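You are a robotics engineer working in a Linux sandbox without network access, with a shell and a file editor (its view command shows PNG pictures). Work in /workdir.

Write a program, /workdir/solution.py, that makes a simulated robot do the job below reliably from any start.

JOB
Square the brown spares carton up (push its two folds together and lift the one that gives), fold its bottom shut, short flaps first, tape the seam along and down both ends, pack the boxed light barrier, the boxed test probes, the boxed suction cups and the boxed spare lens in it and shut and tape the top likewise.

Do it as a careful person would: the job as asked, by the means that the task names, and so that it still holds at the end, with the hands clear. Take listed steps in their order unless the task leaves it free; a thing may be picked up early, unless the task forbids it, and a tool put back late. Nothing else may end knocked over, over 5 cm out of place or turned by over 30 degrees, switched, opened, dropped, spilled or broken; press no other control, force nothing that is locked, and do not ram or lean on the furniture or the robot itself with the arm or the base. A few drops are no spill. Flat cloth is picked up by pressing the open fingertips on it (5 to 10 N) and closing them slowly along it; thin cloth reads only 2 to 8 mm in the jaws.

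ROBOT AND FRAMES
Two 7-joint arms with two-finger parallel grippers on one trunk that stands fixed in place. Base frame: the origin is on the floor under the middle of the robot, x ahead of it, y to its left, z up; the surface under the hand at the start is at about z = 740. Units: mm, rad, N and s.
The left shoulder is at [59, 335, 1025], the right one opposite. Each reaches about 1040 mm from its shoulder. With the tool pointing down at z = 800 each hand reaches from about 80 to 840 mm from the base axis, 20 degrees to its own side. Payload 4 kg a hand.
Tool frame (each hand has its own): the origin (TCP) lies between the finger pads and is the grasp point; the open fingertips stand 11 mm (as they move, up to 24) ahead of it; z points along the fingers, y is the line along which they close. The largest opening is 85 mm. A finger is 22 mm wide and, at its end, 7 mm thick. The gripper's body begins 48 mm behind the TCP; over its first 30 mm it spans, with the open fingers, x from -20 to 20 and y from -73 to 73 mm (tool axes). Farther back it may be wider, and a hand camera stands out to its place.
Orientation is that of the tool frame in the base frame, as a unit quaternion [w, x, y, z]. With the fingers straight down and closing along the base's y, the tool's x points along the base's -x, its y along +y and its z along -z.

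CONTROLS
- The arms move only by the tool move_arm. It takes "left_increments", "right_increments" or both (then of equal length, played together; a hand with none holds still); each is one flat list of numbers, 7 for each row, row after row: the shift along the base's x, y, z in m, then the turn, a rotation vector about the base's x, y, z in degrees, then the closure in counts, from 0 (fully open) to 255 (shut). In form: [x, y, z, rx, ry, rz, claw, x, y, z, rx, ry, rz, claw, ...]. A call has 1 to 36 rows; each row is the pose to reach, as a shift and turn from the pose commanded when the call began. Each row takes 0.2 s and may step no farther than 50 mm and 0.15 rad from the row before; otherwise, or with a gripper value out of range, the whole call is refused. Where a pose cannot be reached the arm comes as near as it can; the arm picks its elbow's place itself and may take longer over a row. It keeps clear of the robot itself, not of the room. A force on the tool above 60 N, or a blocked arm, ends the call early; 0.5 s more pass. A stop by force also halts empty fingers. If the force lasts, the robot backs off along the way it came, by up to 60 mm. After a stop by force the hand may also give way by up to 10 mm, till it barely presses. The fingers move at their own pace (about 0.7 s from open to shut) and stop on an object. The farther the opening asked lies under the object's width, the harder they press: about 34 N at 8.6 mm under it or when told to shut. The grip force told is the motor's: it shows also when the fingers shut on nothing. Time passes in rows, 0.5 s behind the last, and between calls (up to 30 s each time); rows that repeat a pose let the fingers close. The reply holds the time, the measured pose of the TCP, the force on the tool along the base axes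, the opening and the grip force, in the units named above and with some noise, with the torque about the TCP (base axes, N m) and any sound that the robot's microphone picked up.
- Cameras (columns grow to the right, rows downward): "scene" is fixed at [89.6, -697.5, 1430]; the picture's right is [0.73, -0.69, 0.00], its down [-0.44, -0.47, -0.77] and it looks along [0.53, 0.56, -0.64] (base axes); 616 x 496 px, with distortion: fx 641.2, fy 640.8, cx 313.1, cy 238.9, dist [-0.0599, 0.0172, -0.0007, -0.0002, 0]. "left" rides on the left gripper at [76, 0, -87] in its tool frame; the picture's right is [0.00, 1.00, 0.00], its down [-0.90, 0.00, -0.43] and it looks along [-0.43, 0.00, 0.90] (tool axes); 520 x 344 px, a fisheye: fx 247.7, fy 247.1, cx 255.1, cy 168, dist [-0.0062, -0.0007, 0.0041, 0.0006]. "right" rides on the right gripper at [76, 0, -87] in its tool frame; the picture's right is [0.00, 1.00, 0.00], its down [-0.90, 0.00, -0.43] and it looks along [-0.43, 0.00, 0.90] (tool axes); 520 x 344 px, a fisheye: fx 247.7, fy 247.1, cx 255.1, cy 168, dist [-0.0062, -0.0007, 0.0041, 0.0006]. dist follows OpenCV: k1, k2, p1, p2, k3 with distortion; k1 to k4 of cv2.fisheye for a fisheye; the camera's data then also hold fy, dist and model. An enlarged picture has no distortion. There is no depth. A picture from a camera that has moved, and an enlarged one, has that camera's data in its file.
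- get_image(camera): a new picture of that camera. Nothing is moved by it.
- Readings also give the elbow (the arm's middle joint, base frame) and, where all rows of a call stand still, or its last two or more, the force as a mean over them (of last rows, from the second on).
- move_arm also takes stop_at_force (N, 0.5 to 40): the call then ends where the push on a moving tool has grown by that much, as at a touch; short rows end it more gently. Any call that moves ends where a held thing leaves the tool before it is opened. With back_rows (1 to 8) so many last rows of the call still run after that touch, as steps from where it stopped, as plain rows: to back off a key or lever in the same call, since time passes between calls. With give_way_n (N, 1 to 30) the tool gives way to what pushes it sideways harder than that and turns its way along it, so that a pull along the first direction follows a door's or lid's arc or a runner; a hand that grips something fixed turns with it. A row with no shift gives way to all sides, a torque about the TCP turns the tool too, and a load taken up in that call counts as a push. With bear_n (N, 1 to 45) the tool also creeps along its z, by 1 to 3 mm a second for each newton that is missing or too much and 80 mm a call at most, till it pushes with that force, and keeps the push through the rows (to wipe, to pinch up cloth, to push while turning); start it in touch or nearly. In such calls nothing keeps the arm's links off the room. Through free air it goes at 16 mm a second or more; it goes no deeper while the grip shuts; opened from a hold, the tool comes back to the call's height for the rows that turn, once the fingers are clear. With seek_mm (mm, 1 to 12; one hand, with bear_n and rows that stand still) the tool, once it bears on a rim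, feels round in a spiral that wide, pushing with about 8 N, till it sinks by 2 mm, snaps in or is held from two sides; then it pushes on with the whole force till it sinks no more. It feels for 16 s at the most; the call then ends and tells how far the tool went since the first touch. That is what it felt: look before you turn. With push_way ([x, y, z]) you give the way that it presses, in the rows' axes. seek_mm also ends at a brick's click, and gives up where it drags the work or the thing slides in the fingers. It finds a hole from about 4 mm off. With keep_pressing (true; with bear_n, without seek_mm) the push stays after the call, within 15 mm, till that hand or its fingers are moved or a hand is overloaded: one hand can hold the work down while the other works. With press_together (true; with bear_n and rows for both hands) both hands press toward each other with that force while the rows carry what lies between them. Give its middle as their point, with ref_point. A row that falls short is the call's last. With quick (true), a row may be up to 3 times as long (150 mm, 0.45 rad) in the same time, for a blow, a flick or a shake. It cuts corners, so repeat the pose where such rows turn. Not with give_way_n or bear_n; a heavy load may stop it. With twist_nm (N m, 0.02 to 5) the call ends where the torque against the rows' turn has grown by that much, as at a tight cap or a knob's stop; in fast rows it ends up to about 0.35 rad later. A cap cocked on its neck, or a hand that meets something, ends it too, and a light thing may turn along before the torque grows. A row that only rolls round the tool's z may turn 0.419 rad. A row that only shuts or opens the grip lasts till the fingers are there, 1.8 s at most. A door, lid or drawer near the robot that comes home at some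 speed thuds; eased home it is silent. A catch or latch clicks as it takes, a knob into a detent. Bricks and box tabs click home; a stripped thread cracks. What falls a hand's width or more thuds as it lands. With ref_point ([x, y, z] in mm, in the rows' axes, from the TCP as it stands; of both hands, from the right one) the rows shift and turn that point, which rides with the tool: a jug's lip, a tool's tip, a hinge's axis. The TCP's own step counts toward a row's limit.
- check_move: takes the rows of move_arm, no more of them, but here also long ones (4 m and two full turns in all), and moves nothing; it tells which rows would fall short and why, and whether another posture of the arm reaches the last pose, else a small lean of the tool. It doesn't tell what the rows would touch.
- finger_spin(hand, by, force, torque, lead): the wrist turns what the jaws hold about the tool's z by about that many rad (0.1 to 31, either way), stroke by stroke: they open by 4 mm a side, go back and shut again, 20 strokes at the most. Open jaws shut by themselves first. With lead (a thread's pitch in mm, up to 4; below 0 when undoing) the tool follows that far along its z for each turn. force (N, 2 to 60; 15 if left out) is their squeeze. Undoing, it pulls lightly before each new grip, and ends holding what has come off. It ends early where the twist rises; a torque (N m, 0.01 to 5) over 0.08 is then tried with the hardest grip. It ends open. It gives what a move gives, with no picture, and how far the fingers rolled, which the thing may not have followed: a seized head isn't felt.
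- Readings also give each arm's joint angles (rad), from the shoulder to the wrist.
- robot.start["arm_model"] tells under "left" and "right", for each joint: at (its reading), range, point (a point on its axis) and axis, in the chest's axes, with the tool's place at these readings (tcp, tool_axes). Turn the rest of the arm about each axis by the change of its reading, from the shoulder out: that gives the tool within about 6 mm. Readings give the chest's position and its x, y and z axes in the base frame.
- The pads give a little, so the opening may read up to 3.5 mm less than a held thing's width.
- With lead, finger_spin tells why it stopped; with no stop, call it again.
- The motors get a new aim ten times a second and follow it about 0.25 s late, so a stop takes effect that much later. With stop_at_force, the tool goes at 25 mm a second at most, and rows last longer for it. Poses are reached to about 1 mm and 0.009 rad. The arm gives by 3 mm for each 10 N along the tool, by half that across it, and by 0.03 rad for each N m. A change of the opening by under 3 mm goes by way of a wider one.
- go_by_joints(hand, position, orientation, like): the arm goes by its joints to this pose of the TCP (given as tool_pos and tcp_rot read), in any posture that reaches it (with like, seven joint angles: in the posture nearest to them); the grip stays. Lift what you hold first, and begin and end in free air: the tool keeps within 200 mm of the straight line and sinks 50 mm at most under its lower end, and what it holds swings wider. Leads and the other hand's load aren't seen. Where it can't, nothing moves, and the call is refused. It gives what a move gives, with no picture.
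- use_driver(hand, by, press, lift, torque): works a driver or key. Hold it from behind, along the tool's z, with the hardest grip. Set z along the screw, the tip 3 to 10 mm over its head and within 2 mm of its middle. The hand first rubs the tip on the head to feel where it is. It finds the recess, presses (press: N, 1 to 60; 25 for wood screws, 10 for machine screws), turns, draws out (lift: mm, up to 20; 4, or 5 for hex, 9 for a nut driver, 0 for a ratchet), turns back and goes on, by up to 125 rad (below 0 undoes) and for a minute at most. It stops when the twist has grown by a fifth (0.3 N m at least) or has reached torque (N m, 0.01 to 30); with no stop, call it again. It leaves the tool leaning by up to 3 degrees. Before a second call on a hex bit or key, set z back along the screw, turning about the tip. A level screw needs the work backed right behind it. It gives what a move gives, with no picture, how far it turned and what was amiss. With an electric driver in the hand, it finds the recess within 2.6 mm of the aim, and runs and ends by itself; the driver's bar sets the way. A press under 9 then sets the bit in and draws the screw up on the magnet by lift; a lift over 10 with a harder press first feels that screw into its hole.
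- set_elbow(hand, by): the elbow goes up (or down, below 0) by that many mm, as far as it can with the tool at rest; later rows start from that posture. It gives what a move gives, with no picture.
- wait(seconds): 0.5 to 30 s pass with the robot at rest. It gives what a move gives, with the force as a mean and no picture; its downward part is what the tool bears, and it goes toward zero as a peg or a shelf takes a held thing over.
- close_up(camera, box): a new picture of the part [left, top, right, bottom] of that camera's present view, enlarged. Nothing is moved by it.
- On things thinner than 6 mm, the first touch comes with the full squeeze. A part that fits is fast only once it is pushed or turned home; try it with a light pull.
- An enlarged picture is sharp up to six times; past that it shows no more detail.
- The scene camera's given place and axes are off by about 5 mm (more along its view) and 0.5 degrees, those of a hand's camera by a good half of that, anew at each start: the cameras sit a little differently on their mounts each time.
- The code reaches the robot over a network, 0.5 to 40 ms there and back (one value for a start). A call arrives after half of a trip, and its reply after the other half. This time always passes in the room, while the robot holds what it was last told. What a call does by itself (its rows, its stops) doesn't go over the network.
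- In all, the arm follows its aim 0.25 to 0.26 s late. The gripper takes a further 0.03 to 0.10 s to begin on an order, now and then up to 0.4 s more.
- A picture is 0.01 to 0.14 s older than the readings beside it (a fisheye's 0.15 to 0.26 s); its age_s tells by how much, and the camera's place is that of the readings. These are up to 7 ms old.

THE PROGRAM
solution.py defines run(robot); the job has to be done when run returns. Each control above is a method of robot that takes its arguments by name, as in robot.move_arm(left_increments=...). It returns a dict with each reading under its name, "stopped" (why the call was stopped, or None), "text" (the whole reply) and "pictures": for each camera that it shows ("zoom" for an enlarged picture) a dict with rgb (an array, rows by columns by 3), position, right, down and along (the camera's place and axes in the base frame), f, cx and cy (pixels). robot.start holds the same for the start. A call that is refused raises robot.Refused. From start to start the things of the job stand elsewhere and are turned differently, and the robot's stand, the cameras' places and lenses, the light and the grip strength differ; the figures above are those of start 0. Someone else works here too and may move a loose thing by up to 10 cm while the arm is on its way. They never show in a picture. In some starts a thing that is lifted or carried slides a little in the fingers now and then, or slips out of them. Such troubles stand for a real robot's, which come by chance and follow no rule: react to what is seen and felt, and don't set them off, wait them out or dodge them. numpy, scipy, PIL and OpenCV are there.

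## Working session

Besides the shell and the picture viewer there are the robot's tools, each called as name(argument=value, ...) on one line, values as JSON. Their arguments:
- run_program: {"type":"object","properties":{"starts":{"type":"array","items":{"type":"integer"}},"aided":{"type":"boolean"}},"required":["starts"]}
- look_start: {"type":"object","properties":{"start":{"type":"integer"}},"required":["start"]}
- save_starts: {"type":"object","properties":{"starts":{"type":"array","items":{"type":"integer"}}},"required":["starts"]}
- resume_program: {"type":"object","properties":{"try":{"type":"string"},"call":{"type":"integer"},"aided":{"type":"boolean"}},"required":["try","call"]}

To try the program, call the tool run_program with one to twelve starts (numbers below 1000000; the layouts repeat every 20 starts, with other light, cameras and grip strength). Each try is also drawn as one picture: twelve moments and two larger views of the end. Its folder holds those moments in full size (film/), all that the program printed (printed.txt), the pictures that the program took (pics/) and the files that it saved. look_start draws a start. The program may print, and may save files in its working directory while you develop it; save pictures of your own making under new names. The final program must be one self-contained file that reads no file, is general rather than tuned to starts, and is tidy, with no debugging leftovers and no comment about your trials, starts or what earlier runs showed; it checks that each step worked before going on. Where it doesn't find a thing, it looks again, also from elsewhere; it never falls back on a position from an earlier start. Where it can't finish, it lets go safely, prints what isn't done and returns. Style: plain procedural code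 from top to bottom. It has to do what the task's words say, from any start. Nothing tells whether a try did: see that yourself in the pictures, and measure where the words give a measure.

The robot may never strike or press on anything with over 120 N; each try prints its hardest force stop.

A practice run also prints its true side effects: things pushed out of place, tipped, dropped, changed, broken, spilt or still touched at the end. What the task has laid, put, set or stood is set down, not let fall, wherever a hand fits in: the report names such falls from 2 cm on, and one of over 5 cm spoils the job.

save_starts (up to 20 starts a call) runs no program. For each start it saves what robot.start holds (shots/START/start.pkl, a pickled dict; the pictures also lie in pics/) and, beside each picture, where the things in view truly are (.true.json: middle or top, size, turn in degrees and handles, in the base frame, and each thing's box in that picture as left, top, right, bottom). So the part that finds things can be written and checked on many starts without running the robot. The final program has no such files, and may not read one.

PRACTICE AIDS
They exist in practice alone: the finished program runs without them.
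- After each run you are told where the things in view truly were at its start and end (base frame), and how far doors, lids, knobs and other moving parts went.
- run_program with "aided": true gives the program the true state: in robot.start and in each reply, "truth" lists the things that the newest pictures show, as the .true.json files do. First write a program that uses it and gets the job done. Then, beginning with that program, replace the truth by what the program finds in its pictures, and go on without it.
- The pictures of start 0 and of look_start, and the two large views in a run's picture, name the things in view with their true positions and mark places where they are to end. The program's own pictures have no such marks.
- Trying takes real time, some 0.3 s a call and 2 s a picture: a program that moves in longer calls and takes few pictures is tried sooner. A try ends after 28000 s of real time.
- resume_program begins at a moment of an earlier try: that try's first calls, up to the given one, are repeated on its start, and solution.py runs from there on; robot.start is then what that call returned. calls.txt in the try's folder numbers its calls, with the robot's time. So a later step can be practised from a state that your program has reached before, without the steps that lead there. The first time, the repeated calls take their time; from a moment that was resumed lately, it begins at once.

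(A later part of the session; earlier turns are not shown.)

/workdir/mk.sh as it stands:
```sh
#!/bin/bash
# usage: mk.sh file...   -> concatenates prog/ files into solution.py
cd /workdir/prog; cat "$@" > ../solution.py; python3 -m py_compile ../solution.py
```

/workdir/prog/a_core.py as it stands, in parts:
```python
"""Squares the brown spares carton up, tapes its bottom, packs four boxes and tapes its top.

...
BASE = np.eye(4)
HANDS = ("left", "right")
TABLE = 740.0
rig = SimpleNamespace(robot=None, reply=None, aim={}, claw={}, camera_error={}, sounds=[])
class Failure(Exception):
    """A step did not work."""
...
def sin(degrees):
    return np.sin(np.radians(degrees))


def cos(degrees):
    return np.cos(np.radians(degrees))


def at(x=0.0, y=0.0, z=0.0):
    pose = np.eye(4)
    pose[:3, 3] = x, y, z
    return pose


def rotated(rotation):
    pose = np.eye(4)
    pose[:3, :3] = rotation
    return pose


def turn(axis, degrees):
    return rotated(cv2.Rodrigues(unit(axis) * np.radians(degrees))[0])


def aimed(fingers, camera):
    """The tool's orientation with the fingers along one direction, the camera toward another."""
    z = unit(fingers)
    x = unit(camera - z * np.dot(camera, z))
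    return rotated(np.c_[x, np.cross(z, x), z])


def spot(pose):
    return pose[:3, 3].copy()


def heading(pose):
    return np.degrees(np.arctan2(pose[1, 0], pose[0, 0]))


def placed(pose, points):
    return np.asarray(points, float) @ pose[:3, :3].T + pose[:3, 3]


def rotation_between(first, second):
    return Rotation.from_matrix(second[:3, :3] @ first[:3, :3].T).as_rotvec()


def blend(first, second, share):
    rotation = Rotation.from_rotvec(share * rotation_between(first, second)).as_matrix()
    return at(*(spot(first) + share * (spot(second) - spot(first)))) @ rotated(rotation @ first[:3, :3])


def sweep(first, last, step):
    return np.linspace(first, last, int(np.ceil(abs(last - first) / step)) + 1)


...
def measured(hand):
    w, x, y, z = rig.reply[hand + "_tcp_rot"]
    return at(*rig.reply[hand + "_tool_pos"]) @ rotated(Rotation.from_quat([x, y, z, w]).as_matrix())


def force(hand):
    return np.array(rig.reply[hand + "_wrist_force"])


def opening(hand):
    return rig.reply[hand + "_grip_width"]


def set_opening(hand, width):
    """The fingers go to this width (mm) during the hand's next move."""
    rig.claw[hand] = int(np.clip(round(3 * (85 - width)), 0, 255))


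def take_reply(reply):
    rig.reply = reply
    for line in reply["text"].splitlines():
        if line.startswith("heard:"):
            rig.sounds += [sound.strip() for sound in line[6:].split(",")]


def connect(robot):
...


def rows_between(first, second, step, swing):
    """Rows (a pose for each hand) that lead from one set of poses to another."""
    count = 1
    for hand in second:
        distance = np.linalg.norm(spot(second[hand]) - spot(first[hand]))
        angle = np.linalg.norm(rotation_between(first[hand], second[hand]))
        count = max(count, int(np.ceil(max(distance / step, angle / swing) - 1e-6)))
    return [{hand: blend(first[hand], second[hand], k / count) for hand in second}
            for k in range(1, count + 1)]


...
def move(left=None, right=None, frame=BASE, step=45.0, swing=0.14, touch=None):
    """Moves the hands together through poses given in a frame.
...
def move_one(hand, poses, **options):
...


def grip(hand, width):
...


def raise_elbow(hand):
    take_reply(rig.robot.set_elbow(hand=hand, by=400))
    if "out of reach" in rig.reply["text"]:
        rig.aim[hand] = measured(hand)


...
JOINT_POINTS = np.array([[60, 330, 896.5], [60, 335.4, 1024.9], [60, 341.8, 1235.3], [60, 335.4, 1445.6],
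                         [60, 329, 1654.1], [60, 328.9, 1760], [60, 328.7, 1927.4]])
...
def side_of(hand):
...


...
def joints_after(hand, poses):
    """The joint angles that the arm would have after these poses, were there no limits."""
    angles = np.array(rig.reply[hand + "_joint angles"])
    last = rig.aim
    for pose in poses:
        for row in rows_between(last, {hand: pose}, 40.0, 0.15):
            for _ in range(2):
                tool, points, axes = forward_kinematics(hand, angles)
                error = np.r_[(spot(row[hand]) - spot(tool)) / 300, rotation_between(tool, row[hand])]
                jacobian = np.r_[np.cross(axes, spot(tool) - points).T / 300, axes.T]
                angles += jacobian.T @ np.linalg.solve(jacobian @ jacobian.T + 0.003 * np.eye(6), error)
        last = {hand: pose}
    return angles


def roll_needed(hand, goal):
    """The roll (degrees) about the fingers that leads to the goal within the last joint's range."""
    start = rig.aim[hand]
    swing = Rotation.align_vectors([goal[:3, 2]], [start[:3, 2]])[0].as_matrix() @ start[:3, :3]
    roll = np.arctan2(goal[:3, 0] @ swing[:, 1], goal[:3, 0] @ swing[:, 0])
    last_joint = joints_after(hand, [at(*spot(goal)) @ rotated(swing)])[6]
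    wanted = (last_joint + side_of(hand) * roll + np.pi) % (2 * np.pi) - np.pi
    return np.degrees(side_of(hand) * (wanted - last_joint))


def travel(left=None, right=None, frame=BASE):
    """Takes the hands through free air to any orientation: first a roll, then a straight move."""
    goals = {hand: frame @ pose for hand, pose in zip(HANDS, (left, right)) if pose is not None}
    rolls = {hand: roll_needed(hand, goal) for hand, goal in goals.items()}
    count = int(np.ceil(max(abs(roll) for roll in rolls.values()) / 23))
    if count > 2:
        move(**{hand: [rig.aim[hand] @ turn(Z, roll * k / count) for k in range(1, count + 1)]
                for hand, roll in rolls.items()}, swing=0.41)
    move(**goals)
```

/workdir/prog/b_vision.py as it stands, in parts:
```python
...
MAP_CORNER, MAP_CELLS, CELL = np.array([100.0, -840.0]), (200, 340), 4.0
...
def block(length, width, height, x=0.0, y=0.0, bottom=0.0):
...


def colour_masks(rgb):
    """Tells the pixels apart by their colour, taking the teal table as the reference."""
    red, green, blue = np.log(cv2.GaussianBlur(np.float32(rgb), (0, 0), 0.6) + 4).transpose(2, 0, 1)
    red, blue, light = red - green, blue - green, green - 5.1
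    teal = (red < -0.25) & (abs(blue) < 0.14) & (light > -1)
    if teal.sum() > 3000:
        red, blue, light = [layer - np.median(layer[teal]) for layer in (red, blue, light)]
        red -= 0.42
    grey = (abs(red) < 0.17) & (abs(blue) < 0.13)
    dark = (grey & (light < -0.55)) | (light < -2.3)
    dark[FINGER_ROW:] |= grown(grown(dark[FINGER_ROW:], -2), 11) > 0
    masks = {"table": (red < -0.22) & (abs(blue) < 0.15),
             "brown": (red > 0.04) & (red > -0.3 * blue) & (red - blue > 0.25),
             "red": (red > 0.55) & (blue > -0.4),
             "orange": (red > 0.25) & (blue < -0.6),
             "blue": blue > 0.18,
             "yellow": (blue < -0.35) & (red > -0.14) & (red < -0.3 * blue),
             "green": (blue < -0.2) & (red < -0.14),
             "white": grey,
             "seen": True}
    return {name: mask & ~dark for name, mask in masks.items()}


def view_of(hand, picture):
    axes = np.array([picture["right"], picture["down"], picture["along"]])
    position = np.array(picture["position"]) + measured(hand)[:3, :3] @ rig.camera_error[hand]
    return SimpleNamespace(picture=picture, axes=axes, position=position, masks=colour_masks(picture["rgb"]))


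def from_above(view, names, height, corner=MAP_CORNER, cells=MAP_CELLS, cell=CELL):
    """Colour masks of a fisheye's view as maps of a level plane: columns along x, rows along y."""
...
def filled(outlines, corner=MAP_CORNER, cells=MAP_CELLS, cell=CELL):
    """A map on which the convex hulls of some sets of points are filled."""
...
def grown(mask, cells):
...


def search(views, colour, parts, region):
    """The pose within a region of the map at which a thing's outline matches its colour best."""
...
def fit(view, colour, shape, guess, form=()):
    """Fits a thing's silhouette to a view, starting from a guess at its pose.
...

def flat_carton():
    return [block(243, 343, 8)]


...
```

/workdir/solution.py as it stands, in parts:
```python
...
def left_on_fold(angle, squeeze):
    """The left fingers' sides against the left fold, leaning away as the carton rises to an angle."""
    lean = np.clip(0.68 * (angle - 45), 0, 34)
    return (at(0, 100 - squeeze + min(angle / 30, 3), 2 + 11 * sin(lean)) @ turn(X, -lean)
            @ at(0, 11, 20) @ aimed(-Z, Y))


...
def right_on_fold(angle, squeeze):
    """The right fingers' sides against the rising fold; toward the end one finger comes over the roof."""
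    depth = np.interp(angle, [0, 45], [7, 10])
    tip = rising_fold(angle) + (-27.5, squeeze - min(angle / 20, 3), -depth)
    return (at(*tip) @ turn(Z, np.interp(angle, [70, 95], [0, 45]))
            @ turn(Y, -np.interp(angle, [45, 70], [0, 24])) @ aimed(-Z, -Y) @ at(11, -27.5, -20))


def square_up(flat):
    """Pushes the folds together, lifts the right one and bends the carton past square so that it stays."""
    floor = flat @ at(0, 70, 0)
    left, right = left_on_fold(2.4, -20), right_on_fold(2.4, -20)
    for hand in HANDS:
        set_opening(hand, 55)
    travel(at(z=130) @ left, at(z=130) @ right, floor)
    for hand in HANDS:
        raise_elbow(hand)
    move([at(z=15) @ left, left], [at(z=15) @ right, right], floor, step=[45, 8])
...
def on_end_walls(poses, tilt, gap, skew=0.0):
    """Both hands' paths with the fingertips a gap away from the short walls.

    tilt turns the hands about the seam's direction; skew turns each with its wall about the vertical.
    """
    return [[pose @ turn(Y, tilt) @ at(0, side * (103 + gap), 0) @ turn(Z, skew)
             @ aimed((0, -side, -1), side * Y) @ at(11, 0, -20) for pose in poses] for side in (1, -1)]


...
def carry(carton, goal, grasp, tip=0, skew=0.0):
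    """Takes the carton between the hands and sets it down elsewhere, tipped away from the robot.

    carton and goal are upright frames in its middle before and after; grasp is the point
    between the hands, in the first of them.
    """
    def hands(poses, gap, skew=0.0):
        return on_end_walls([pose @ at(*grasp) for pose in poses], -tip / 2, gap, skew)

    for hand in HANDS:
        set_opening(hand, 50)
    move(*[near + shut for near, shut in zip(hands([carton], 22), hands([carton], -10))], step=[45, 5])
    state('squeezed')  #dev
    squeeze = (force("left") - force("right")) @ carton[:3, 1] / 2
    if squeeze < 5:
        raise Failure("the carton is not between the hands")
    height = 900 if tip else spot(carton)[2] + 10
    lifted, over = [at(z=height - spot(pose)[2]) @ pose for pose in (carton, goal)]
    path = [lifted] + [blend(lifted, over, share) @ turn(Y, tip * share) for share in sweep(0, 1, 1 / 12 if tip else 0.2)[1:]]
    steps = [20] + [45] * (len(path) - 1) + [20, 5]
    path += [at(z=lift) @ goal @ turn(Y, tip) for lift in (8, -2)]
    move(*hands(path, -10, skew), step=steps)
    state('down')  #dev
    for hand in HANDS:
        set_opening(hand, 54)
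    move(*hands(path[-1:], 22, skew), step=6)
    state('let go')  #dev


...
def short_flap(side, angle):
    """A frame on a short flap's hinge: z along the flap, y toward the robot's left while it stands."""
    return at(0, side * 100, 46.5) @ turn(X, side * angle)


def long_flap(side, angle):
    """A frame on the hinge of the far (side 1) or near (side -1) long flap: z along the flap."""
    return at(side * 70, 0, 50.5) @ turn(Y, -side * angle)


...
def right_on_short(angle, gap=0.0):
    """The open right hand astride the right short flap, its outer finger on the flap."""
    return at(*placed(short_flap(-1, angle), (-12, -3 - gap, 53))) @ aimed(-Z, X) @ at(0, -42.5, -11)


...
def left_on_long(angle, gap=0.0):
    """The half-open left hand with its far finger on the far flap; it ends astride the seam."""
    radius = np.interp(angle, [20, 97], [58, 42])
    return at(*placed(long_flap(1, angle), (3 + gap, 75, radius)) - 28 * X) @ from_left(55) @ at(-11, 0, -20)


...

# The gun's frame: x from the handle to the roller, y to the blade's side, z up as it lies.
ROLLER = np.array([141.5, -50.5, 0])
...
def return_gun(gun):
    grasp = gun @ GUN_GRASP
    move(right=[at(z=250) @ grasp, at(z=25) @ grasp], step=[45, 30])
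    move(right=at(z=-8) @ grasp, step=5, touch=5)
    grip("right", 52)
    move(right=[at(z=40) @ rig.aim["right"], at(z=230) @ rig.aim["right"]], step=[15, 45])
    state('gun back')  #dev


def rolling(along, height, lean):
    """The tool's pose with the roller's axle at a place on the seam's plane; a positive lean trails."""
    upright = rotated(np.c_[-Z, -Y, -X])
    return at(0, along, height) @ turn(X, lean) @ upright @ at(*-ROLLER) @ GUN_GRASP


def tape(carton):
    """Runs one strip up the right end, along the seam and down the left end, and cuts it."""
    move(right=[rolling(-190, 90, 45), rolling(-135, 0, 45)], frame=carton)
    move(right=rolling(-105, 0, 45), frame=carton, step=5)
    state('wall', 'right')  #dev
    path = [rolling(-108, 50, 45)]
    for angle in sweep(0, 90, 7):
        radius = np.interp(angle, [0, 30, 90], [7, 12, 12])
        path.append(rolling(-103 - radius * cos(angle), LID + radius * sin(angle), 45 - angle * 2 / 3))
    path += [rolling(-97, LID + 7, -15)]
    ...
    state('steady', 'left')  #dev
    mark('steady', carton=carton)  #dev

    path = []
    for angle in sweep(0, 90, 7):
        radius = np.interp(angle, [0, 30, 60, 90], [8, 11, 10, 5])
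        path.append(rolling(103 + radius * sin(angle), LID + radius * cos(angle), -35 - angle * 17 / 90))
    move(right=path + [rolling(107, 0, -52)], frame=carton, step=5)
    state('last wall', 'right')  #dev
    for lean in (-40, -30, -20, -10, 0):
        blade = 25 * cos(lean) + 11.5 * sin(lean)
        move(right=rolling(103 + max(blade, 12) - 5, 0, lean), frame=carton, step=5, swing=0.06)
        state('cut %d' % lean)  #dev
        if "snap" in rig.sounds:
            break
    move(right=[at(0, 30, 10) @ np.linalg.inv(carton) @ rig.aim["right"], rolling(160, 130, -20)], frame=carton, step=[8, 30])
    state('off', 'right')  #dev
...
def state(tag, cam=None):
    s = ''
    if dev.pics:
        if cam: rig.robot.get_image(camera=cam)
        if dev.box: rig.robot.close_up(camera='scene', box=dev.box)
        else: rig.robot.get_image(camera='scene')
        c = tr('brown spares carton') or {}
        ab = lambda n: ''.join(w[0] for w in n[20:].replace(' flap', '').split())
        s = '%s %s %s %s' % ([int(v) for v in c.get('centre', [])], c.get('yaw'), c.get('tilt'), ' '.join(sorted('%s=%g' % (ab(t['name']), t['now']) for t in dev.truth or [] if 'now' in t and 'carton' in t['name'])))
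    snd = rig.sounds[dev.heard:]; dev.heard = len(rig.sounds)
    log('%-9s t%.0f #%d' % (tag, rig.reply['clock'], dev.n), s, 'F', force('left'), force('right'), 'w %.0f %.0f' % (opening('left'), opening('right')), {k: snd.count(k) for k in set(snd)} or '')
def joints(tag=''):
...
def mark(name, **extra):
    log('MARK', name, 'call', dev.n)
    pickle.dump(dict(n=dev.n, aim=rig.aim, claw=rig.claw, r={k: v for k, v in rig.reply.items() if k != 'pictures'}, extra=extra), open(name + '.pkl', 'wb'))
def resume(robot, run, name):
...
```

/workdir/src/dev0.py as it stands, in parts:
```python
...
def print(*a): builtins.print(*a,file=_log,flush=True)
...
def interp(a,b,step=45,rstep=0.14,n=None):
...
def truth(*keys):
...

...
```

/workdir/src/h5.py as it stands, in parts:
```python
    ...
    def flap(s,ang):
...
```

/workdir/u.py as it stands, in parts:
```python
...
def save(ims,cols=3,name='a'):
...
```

View /workdir/v/a.png

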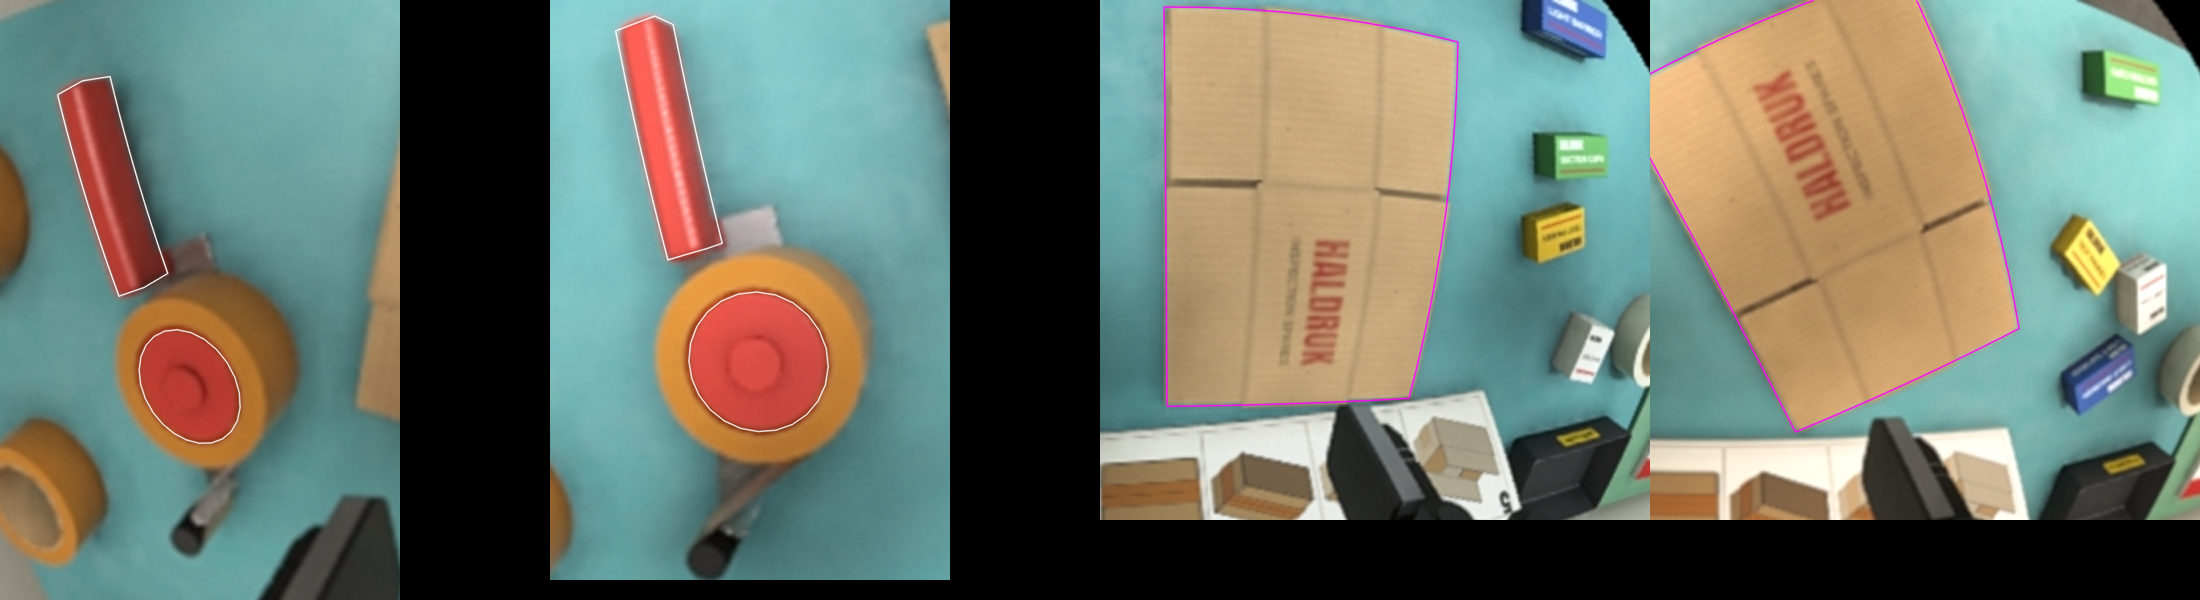

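```bash
cd /workdir && cp -r prog /tmp/prog_old && python3 - <<'E'
p='/workdir/prog/a_core.py'; s=open(p).read()
# helpers
s=s.replace('''def placed(pose, points):''','''def apart(first, second):
    return np.linalg.norm(spot(first) - spot(second))


def wrapped(degrees, period=360):
    return (degrees + period / 2) % period - period / 2


def placed(pose, points):''')
s=s.replace('''        distance = np.linalg.norm(spot(second[hand]) - spot(first[hand]))
        angle = np.linalg.norm(rotation_between(first[hand], second[hand]))
        count = max(count, int(np.ceil(max(distance / step, angle / swing) - 1e-6)))''','''        angle = np.linalg.norm(rotation_between(first[hand], second[hand]))
        count = max(count, int(np.ceil(max(apart(first[hand], second[hand]) / step, angle / swing) - 1e-6)))''')
s=s.replace('''def raise_elbow(hand):''','''def press(hand, way, wanted, softness, unloaded=0.0):
    """Shifts a hand along a way until it pushes with the wanted force; softness is in mm for each N."""
    start = rig.aim[hand]
    for _ in range(6):
        missing = wanted + (force(hand) - unloaded) @ way
        if abs(missing) < 0.25 * wanted:
            return spot(rig.aim[hand]) - spot(start)
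        move_one(hand, [at(*way * np.clip(missing * softness, -4, 4)) @ rig.aim[hand]] * 3)
        log('   press', hand, missing, force(hand))  #dev
    raise Failure(f"the {hand} hand finds nothing to press on")


def raise_elbow(hand):''')
old=s[s.index('def roll_needed'):]
new='''def roll_needed(hand, goal):
    """The roll about the fingers that leads to the goal within the last joint's range, and that joint's angle there."""
    start = rig.aim[hand]
    swing = Rotation.align_vectors([goal[:3, 2]], [start[:3, 2]])[0].as_matrix() @ start[:3, :3]
    roll = np.degrees(np.arctan2(goal[:3, 0] @ swing[:, 1], goal[:3, 0] @ swing[:, 0]))
    last_joint = np.degrees(joints_after(hand, [at(*spot(goal)) @ rotated(swing)])[6])
    wanted = wrapped(last_joint + side_of(hand) * roll)
    return side_of(hand) * (wanted - last_joint), wanted


def travel(left=None, right=None, frame=BASE):
    """Takes the hands through free air to any orientation: first a roll, then a straight move."""
    goals = {hand: frame @ pose for hand, pose in zip(HANDS, (left, right)) if pose is not None}
    rolls = {hand: roll_needed(hand, goal)[0] for hand, goal in goals.items()}
    count = int(np.ceil(max(abs(roll) for roll in rolls.values()) / 23))
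    if count > 2:
        move(**{hand: [rig.aim[hand] @ turn(Z, roll * k / count) for k in range(1, count + 1)]
                for hand, roll in rolls.items()}, swing=0.41)
    move(**goals)


def from_shoulder(hand, pose):
    """Where the wrist is, seen from the shoulder."""
    return placed(pose, (0, 0, -309)) - JOINT_POINTS[1] * (1, side_of(hand), 1)


def within_reach(hand, pose):
    """The pose, shifted on its level if the arm would have to stretch or fold too far."""
    wrist = from_shoulder(hand, pose)
    nearest, farthest = np.sqrt(np.maximum(np.array([275, 722]) ** 2 - wrist[2] ** 2, 1))
    radius = np.hypot(*wrist[:2])
    return at(*wrist[:2] * (np.clip(radius, nearest, farthest) / radius - 1)) @ pose


def aloft(hand, pose):
    """The pose, lifted to where the hand clears everything on the table."""
    return within_reach(hand, at(z=max(1040 - spot(pose)[2], 0)) @ pose)


def fly(left=None, right=None):
    """Takes the hands up, across and down to their goals."""
    goals = {hand: pose for hand, pose in zip(HANDS, (left, right)) if pose is not None}
    if any(apart(rig.aim[hand], goal) > 30 or np.linalg.norm(rotation_between(rig.aim[hand], goal)) > 0.5
           for hand, goal in goals.items()):
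        if any(spot(rig.aim[hand])[2] < 1030 for hand in goals):
            move(**{hand: aloft(hand, rig.aim[hand]) for hand in goals})
        travel(**{hand: aloft(hand, goal) for hand, goal in goals.items()})
    if any(not np.allclose(rig.aim[hand], goal, atol=1e-3) for hand, goal in goals.items()):
        move(**goals)


def park(*hands):
    """Takes hands out of the way, and untwists an arm that has wound itself up."""
    goals = {}
    for hand in hands:
        camera = rig.aim[hand][:3, 0]
        goals[hand] = at(430, 260 if hand == "left" else -540, 1120) @ aimed(-Z, camera)
    fly(**goals)
    for hand in hands:
        untwist(hand)


def untwist(hand):
    angles = rig.reply[hand + "_joint angles"]
    if angles[1] < -0.1 or abs(angles[2]) > 1.7 or abs(angles[4]) > 1.7 or angles[5] < 0:
        joints('untwist ' + hand)  #dev
        pose = at(430, 300 if hand == "left" else -480, 1150) @ aimed(-Z, X)
        travel(**{hand: pose})
        x, y, z, w = Rotation.from_matrix(pose[:3, :3]).as_quat()
        take_reply(rig.robot.go_by_joints(hand=hand, position=spot(pose).tolist(), orientation=[w, x, y, z],
                                          like=[0, 0.2, 0, 1.2, 0, 1.7, 0]))
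        rig.aim[hand] = measured(hand)
        joints('untwisted t%.0f' % rig.reply['clock'])  #dev
'''
s=s.replace(old,new)
open(p,'w').write(s)

p='/workdir/prog/b_vision.py'; s=open(p).read()
s=s[:s.index('def flat_carton')]
s=s.replace('''    masks = {"table": (red < -0.22) & (abs(blue) < 0.15),
             "brown": (red > 0.04) & (red > -0.3 * blue) & (red - blue > 0.25),
             "red": (red > 0.55) & (blue > -0.4),
             "orange": (red > 0.25) & (blue < -0.6),
''','''    orange = (red > 0.25) & (blue < -0.6) & (light > -0.9)
    masks = {"table": (red < -0.22) & (abs(blue) < 0.15),
             "brown": (red > 0.04) & (red > -0.3 * blue) & (red - blue > 0.25) & ~orange,
             "orange": orange,
             "red": (red > 0.55) & (blue > -0.4),
             "print": (red > 0.36) & (blue > -0.35),
''')
s+='''def share_of(view, colour, part, pose):
    """How much of a part's top shows a colour."""
    window = spot(pose)[:2] - 200, (200, 200), 2.0
    mask, = from_above(view, [colour], spot(pose)[2] + part[:, 2].max(), *window)
    return mask[filled([placed(pose, part)], *window) > 0].mean()


def flat_carton():
    return [block(241, 337, 8)]


def lying_carton(angle):
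    """The carton on a long wall, its short walls at an angle to the table."""
    return [np.r_[block(242, 205, 0, y=70 * cos(angle)),
                  block(242, 205, 0, y=-70 * cos(angle)) + (6 + 140 * abs(sin(angle))) * Z]]


def standing_carton(height):
    def shape(angle):
        return [np.vstack([block(0, 205, height, side * 72.5 * sin(angle), side * 70 * cos(angle)) for side in (1, -1)])]
    return shape


def half_shut_carton(middle):
    """The standing carton with its short flaps down and its long flaps up."""
    return lambda: [block(145, 205, middle + 49), *[block(3, 198, middle + 121, side * 71) for side in (1, -1)]]


def tape_gun():
    """The gun's red parts: the hub of its roll, and its handle."""
    hub = np.array([(35.5 + 35.5 * cos(angle), 10.8 + 35.5 * sin(angle), 55) for angle in range(0, 360, 15)])
    return [hub, block(128, 21, 42, -88, -17, 16)]


# ---------------------------------------------------------------- finding things

CAMERA = at(76, 0, -87) @ turn(Y, -11.5)


def eye(point, distance, camera, gaze=-Z):
    """The tool's pose that has a point in the middle of the view that the fingers leave free."""
    return at(*point) @ aimed(gaze, camera) @ at(z=-distance) @ np.linalg.inv(CAMERA)


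def snapshot(hand):
    take_reply(rig.robot.wait(seconds=0.5))
    return view_of(hand, rig.robot.get_image(camera=hand)["pictures"][hand])


def survey(hands, shift=0):
    """Views of the table from high above."""
    views = []
    for hand in hands:
        set_opening(hand, 85)
    for x, camera in ((530, -X), (400, X)):
        fly(**{hand: eye((x, (170 if hand == "left" else -400) + shift, TABLE), 480, camera) for hand in hands})
        views += [snapshot(hand) for hand in hands]
    return views


def refit(view, thing):
    """Updates a thing's pose from a view if it is seen well there."""
    found = fit(view, thing.colour, thing.shape, thing.pose, thing.form)
    dev_fit(thing, found, view)  #dev
    if found.quality > 0.5:
        thing.pose, thing.form = found.pose, found.form
    return found.quality > 0.5


def seek(views, thing):
    """Sets a thing's pose to its best match in some views; of two like ends, the one nearer its old turn."""
    pose = search(views, thing.colour, thing.shape(*thing.form), bench.region)
    reversed_ = thing is not bench.gun and abs(wrapped(heading(pose) - heading(thing.pose))) > 90
    thing.pose = pose @ turn(Z, 180 * reversed_)


def locate(hand, thing, viewpoint):
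    """Looks at a thing from a viewpoint, a function of its pose, until it is seen where it was expected."""
    shifts = [0, -150 * side_of(hand), 100 * side_of(hand)]
    for _ in range(7):
        fly(**{hand: within_reach(hand, viewpoint(thing.pose))})
        view, expected = snapshot(hand), thing.pose
        if not refit(view, thing):
            seek([view], thing)
            if not refit(view, thing):
                if not shifts:
                    break
                thing.pose = expected
                seek(survey([hand], shifts.pop(0)), thing)
                continue
        if apart(thing.pose, expected) < 25 and abs(wrapped(heading(thing.pose) - heading(expected))) < 15:
            return view
    raise Failure(f"the {thing.name} is not found")


def calibrate(hand, thing):
    """Finds how far a hand's camera sits from its given place by looking at one thing from three sides."""
    top = max(part[:, 2].max() for part in thing.shape()) * Z
    for _ in range(2):
        equations, places = [], []
        for camera, gaze in ((-Y, -Z), (Y, -Z), (Y, (0, -0.6 * side_of(hand), -1))):
            view = locate(hand, thing, lambda pose: eye(spot(pose) + top, 240, camera, gaze))
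            ray = spot(thing.pose) + top - view.position
            effect = (np.eye(3) - np.outer(ray / ray[2], Z))[:2] @ measured(hand)[:3, :3]
            equations.append(np.c_[np.eye(2), -effect])
            places.append(spot(thing.pose)[:2])
        answer, misfit = np.linalg.lstsq(np.vstack(equations), np.hstack(places), rcond=None)[:2]
        log('   calibrated', hand, answer, np.sqrt(misfit))  #dev
        if np.abs(answer[2:]).max() < 14 and misfit.sum() < 16:
            rig.camera_error[hand] = answer[2:]
            return
'''
open(p,'w').write(s)
E
cat > prog/c_steps.py <<'E'


# ---------------------------------------------------------------- the bench and the plan

bench = SimpleNamespace()

UPSIDE_DOWN, UPRIGHT, ON_SIDE = 121.5, 54.0, 73.0


def new_box(name, colour, size, along, floor, lean, offset):
    """A box, its place in the carton (along the seam, and how high) and how it is held."""
    return SimpleNamespace(name="boxed " + name, colour=colour, size=size, shape=lambda: [block(*size)], form=(),
                           pose=BASE, along=along, floor=floor, lean=lean, offset=offset)


def footprint(thing):
    return filled([placed(thing.pose, part) for part in thing.shape(*thing.form)])


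def map_points(mask):
    return MAP_CORNER + CELL * np.argwhere(mask)[:, ::-1]


def find_things():
    bench.boxes = [new_box("light barrier", "blue", (90, 46, 32), -47, 7.5, 25, 14),
                   new_box("test probes", "yellow", (70, 42, 26), 42, 7.5, 0, -12),
                   new_box("suction cups", "green", (80, 40, 34), -47, 39.5, 25, 14),
                   new_box("spare lens", "white", (66, 48, 40), 42, 33.5, 0, -12)]
    bench.gun = SimpleNamespace(name="tape gun", colour="red", shape=tape_gun, form=(), pose=BASE)
    bench.carton = SimpleNamespace(name="carton", colour="brown", shape=flat_carton, form=(), pose=BASE)
    bench.held = {}

    views = [view_of(hand, rig.reply["pictures"][hand]) for hand in HANDS]
    move(**{hand: at(z=1130 - spot(rig.aim[hand])[2]) @ rig.aim[hand] for hand in HANDS})
    for hand in HANDS:
        untwist(hand)
    views += survey(HANDS)
    free = grown(grown(np.max([from_above(view, ["table"], TABLE)[0] for view in views], axis=0) > 0.5, -2), 2)
    _, labels, stats, _ = cv2.connectedComponentsWithStats(free)
    free = labels == 1 + stats[1:, cv2.CC_STAT_AREA].argmax()
    bench.region = filled([map_points(free)])
    for thing in (bench.gun, bench.carton, *bench.boxes):
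        seek(views, thing)
        dev_fit(thing, SimpleNamespace(pose=thing.pose, form=(), quality=9), None)  #dev
    for thing in (bench.carton, *bench.boxes):
        free = free | (grown(footprint(thing), 5) & bench.region)
    bench.free = grown(grown(free, 2), -2)

    calibrate("right", bench.gun)
    calibrate("left", min(bench.boxes, key=lambda box: apart(box.pose, at(430, 150, TABLE))))
    park("left")
    look_at_flat()
    plan_places()


def look_at_flat():
    """Finds the flat carton, its frame turned so that the printed wall, over the fold that gives, is on the right."""
    carton = bench.carton
    set_opening("right", 85)
    view = locate("right", carton, lambda pose: eye(spot(pose), 380 + 140 * abs(sin(heading(pose))), X))
    left, right = [share_of(view, "print", block(60, 110, 10, y=y), carton.pose) for y in (70, -70)]
    log('   print', round(left, 3), round(right, 3))  #dev
    carton.pose = carton.pose @ turn(Z, 180 * (left > right))


def plan_places():
    """Chooses where the carton is turned flat, squared up, tipped and taped, clear of the gun and of what stands behind."""
    gun_side = spot(bench.gun.pose)[1] + 69
    square_y, work_y = max(gun_side + 272, -190), max(gun_side + 200, -190)
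    taken = map_points(bench.free == 0)
    behind = taken[(taken[:, 0] > 560) & (taken[:, 1] > square_y - 240) & (taken[:, 1] < square_y + 100)]
    bench.depth = behind[:, 0].min()
    bench.turning = at(min(bench.depth - 225, 470), max(gun_side + 225, square_y - 70), TABLE)
    bench.squaring = at(min(bench.depth - 140, 470), square_y - 70, TABLE)
    bench.tipping = at(470, work_y, TABLE)
    bench.taping = at(450, work_y, TABLE) @ turn(Z, 10)
    log('   plan', bench.depth, *[spot(p)[:2] for p in (bench.turning, bench.squaring, bench.taping)])  #dev


def slides():
    """The poses through which the flat carton is slid to the place where it is squared up."""
    yaw = heading(bench.carton.pose)
    if abs(yaw) < 25:
        return [bench.carton.pose, bench.squaring]
    return [bench.carton.pose, *[bench.turning @ turn(Z, angle) for angle in sweep(yaw, 0, 45)], bench.squaring]


def work_area():
    """The map of where the carton and the hands come down to the height of the boxes."""
    poses = slides()
    outlines = [np.r_[placed(blend(first, second, share), block(280, 380, 0))]
                for first, second in zip(poses[1:], poses[2:]) for share in (0, 0.25, 0.5, 0.75)]
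    outlines += [np.r_[placed(poses[0], block(236, 332, 0)), placed(poses[1], block(280, 380, 0))],
                 placed(bench.squaring, block(280, 440, 0, y=20)), placed(bench.squaring, block(60, 330, 0, y=165)),
                 placed(bench.tipping, block(290, 340, 0)), placed(bench.taping, block(290, 346, 0))]
    return filled(outlines)


# ---------------------------------------------------------------- the boxes

HAND_OUTLINE = np.array([(97, 0, -82), (97, 0, -115), (-53, 0, -82), (-53, 0, -122), (0, 73, -60), (0, -73, -60),
                         (77, 48, -140), (77, -48, -140), (-40, 0, -160)])


def box_grasp(box):
    """The left tool's pose in a box's frame; the camera is toward the frame's -x."""
    return at(box.offset, 0, box.size[2] + 3) @ aimed((-sin(box.lean), 0, -cos(box.lean)), -X)


def handier_end(box, pose):
    """Of a box's two like frames, the one from which the left hand takes it more easily."""
    def trouble(pose):
        tool = pose @ box_grasp(box)
        outline = placed(tool, HAND_OUTLINE)
        in_carton = (np.abs(placed(np.linalg.inv(bench.carton.pose), outline))[:, :2] < (88, 118)).all(axis=1).any()
        reach = np.linalg.norm(from_shoulder("left", at(z=40) @ tool))
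        last_joint = abs(roll_needed("left", within_reach("left", tool))[1])
        return (abs(reach - 520) / 200 + last_joint / 180 + 2 * (last_joint > 165) + 3 * (not 270 < reach < 725)
                + 2 * (outline[:, 0].max() > bench.depth + 30) + 5 * (in_carton and bench.carton.shape is not flat_carton))
    return min((pose, pose @ turn(Z, 180)), key=trouble)


def holds_box(box):
    return abs(opening("left") - box.size[1] + 1) < 4


def take_box(box):
    """Picks a box up with the left hand."""
    for _ in range(4):
        set_opening("left", 85)
        locate("left", box, lambda pose: at(z=95) @ handier_end(box, pose) @ box_grasp(box))
        grasp = min((pose @ box_grasp(box) for pose in (box.pose, box.pose @ turn(Z, 180))),
                    key=lambda tool: np.linalg.norm(rotation_between(rig.aim["left"], tool)))
        box.pose = grasp @ np.linalg.inv(box_grasp(box))
        set_opening("left", box.size[1] + 18)
        move(at(z=32) @ grasp, step=25)
        move(grasp, step=5, touch=6)
        if apart(rig.aim["left"], grasp) < 7:
            grip("left", box.size[1] - 7)
            state('gripped')  #dev
            if holds_box(box):
                bench.held["left"] = box
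                move(at(z=50) @ grasp, step=17)
                if holds_box(box):
                    return
                del bench.held["left"]
        set_opening("left", box.size[1] + 18)
        move([rig.aim["left"]] * 2 + [at(z=95) @ grasp], step=25)
    raise Failure(f"the {box.name} can't be picked up")


def release_box(box):
    grip("left", box.size[1] + 9)
    box.pose = at(z=TABLE - spot(rig.aim["left"] @ np.linalg.inv(box_grasp(box)))[2]) @ rig.aim["left"] @ np.linalg.inv(box_grasp(box))
    del bench.held["left"]


def free_place(box, avoided):
    """The nearest place on the table with room for a box and the fingers round it."""
    taken = (bench.free == 0) | (avoided > 0)
    for other in bench.boxes:
        if other is not box:
            taken |= footprint(other) > 0
    room = cv2.distanceTransform(np.uint8(~taken), cv2.DIST_L2, 5)[~taken] * CELL
    points = map_points(~taken)
    reach = np.linalg.norm(points - JOINT_POINTS[1, :2], axis=1)
    cost = (np.linalg.norm(points - spot(box.pose)[:2], axis=1) + 30 * np.maximum(box.size[0] / 2 + 22 - room, 0)
            + 10 * np.maximum(np.abs(reach - 480) - 150, 0))
    log('   room', room[cost.argmin()], points[cost.argmin()])  #dev
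    return at(*points[cost.argmin()], TABLE) @ rotated(box.pose[:3, :3])


def put_box_down(box, place):
    goal = place @ box_grasp(box)
    move([within_reach("left", at(z=90) @ pose) for pose in (box.pose @ box_grasp(box), goal)] + [at(z=20) @ goal], step=35)
    move(at(z=-6) @ goal, step=5, touch=4)
    release_box(box)
    move([at(z=40) @ goal, within_reach("left", at(z=95) @ goal)], step=[15, 45])
    state('put down')  #dev


def clear_work_area():
    area = work_area()
    for box in bench.boxes:
        if (grown(footprint(box), 1) & area).any():
            take_box(box)
            put_box_down(box, free_place(box, area))
    dev_map(area)  #dev


# ---------------------------------------------------------------- squaring the carton up

def slide(start, goal):
    """Presses on the flat carton with both hands and slides it from one pose to another."""
    between = at(*spot(start)) @ turn(Z, -wrapped(heading(goal) - heading(start)) / 2)
    pads = {"left": at(0, 95, 7) @ aimed((0, -sin(30), -cos(30)), -Y) @ at(11, 0, -20),
            "right": at(0, -95, 10) @ aimed(-Z, X) @ at(z=-20)}
    for hand in HANDS:
        set_opening(hand, 50)
    above = {hand: at(z=25) @ between @ pad for hand, pad in pads.items()}
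    if all(apart(rig.aim[hand], above[hand]) < 100 for hand in HANDS):
        move(**above, step=30)
    else:
        fly(**above)
    move(**pads, frame=between, step=7)
    for hand in HANDS:
        press(hand, -Z, 9, 0.3)
    state('pressed')  #dev
    down = {hand: np.linalg.inv(start) @ rig.aim[hand] for hand in HANDS}
    move(**{hand: [blend(start, goal, share) @ down[hand] for share in sweep(0, 1, 0.1)[1:]] for hand in HANDS}, step=15)
    state('slid')  #dev
    for hand in HANDS:
        set_opening(hand, 54)
    move(**{hand: at(z=27) @ rig.aim[hand] for hand in HANDS}, step=9)


def bring_carton():
    for _ in range(4):
        clear_work_area()
        if spot(rig.aim["left"])[1] < 200:
            park("left")
        planned = bench.carton.pose
        look_at_flat()
        if apart(bench.carton.pose, bench.squaring) < 12 and abs(heading(bench.carton.pose)) < 4:
            return
        if apart(bench.carton.pose, planned) < 10:
            poses = slides()
            for start, goal in zip(poses, poses[1:]):
                slide(start, goal)
            bench.carton.pose = bench.squaring
    raise Failure("the flat carton does not slide")


def left_on_fold(angle, squeeze):
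    """The left fingers' sides against the left fold, leaning away as the carton rises to an angle."""
    lean = np.clip(0.68 * (angle - 45), 0, 34)
    return (at(0, 100 - squeeze + min(angle / 30, 3), 2 + 11 * sin(lean)) @ turn(X, -lean)
            @ at(0, 11, 20) @ aimed(-Z, Y))


def rising_fold(angle, radius=140.0):
    return np.array([0, -100 - radius * cos(angle), 3 + radius * sin(angle)])


def right_on_fold(angle, squeeze):
    """The right fingers' sides against the rising fold; toward the end one finger comes over the roof."""
    depth = np.interp(angle, [0, 45], [7, 10])
    tip = rising_fold(angle) + (-27.5, squeeze - min(angle / 20, 3), -depth)
    return (at(*tip) @ turn(Z, np.interp(angle, [70, 95], [0, 45]))
            @ turn(Y, -np.interp(angle, [45, 70], [0, 24])) @ aimed(-Z, -Y) @ at(11, -27.5, -20))


def open_carton(flat):
    """Pushes the folds together, lifts the right one and bends the carton past square so that it stays."""
    floor = flat @ at(0, 70, 0)
    left, right = left_on_fold(2.4, -20), right_on_fold(2.4, -20)
    for hand in HANDS:
        set_opening(hand, 55)
    fly(floor @ at(z=130) @ left, floor @ at(z=130) @ right)
    for hand in HANDS:
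        raise_elbow(hand)
    move([at(z=15) @ left, left], [at(z=15) @ right, right], floor, step=[45, 8])

    stages = [(2.4, squeeze) for squeeze in (-8, -2, 4, 10, 15, 19, 23, 23, 23)]
    angles = np.r_[np.linspace(2.4, 6, 5)[1:], np.linspace(6, 12, 5)[1:], np.linspace(12, 25, 5)[1:],
                   np.linspace(25, 95, 25)[1:]]
    stages += zip(angles, np.interp(angles, [6, 12, 25, 45, 92], [23, 12, 4, 1.5, 0]))
    move([left_on_fold(*stage) for stage in stages], [right_on_fold(*stage) for stage in stages], floor)
    state('95')  #dev

    if not move(right=at(z=-25) @ right_on_fold(95, 0), frame=floor, touch=6):
        return False
    touch = np.linalg.inv(floor) @ rig.aim["right"]
    log('   touch', spot(touch) - spot(right_on_fold(95, 0)))  #dev
    move(right=at(z=-12) @ touch, frame=floor, step=6)
    left = left_on_fold(95, 0)
    set_opening("left", 62)
    move([at(0, 25, 20) @ left, at(0, 150, 190) @ left], frame=floor, step=[10, 45])
    state('alone')  #dev
    stages = [(angle, np.interp(angle, [110, 134], [12, 8])) for angle in sweep(95, 134, 3.6)]
    stages += [(angle, np.interp(angle, [80, 100, 134], [-1, 4, 8])) for angle in sweep(134, 80, 3.6)]
    path = [at(*(rising_fold(angle) - rising_fold(95) - depth * Z)) @ touch for angle, depth in stages]
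    move(right=path, frame=floor)
    set_opening("right", 62)
    move(right=[at(0, -45, 45) @ path[-1], at(0, -90, 150) @ path[-1]], frame=floor, step=[10, 45])
    return True


def square_up():
    carton = bench.carton
    for _ in range(3):
        bring_carton()
        if open_carton(carton.pose):
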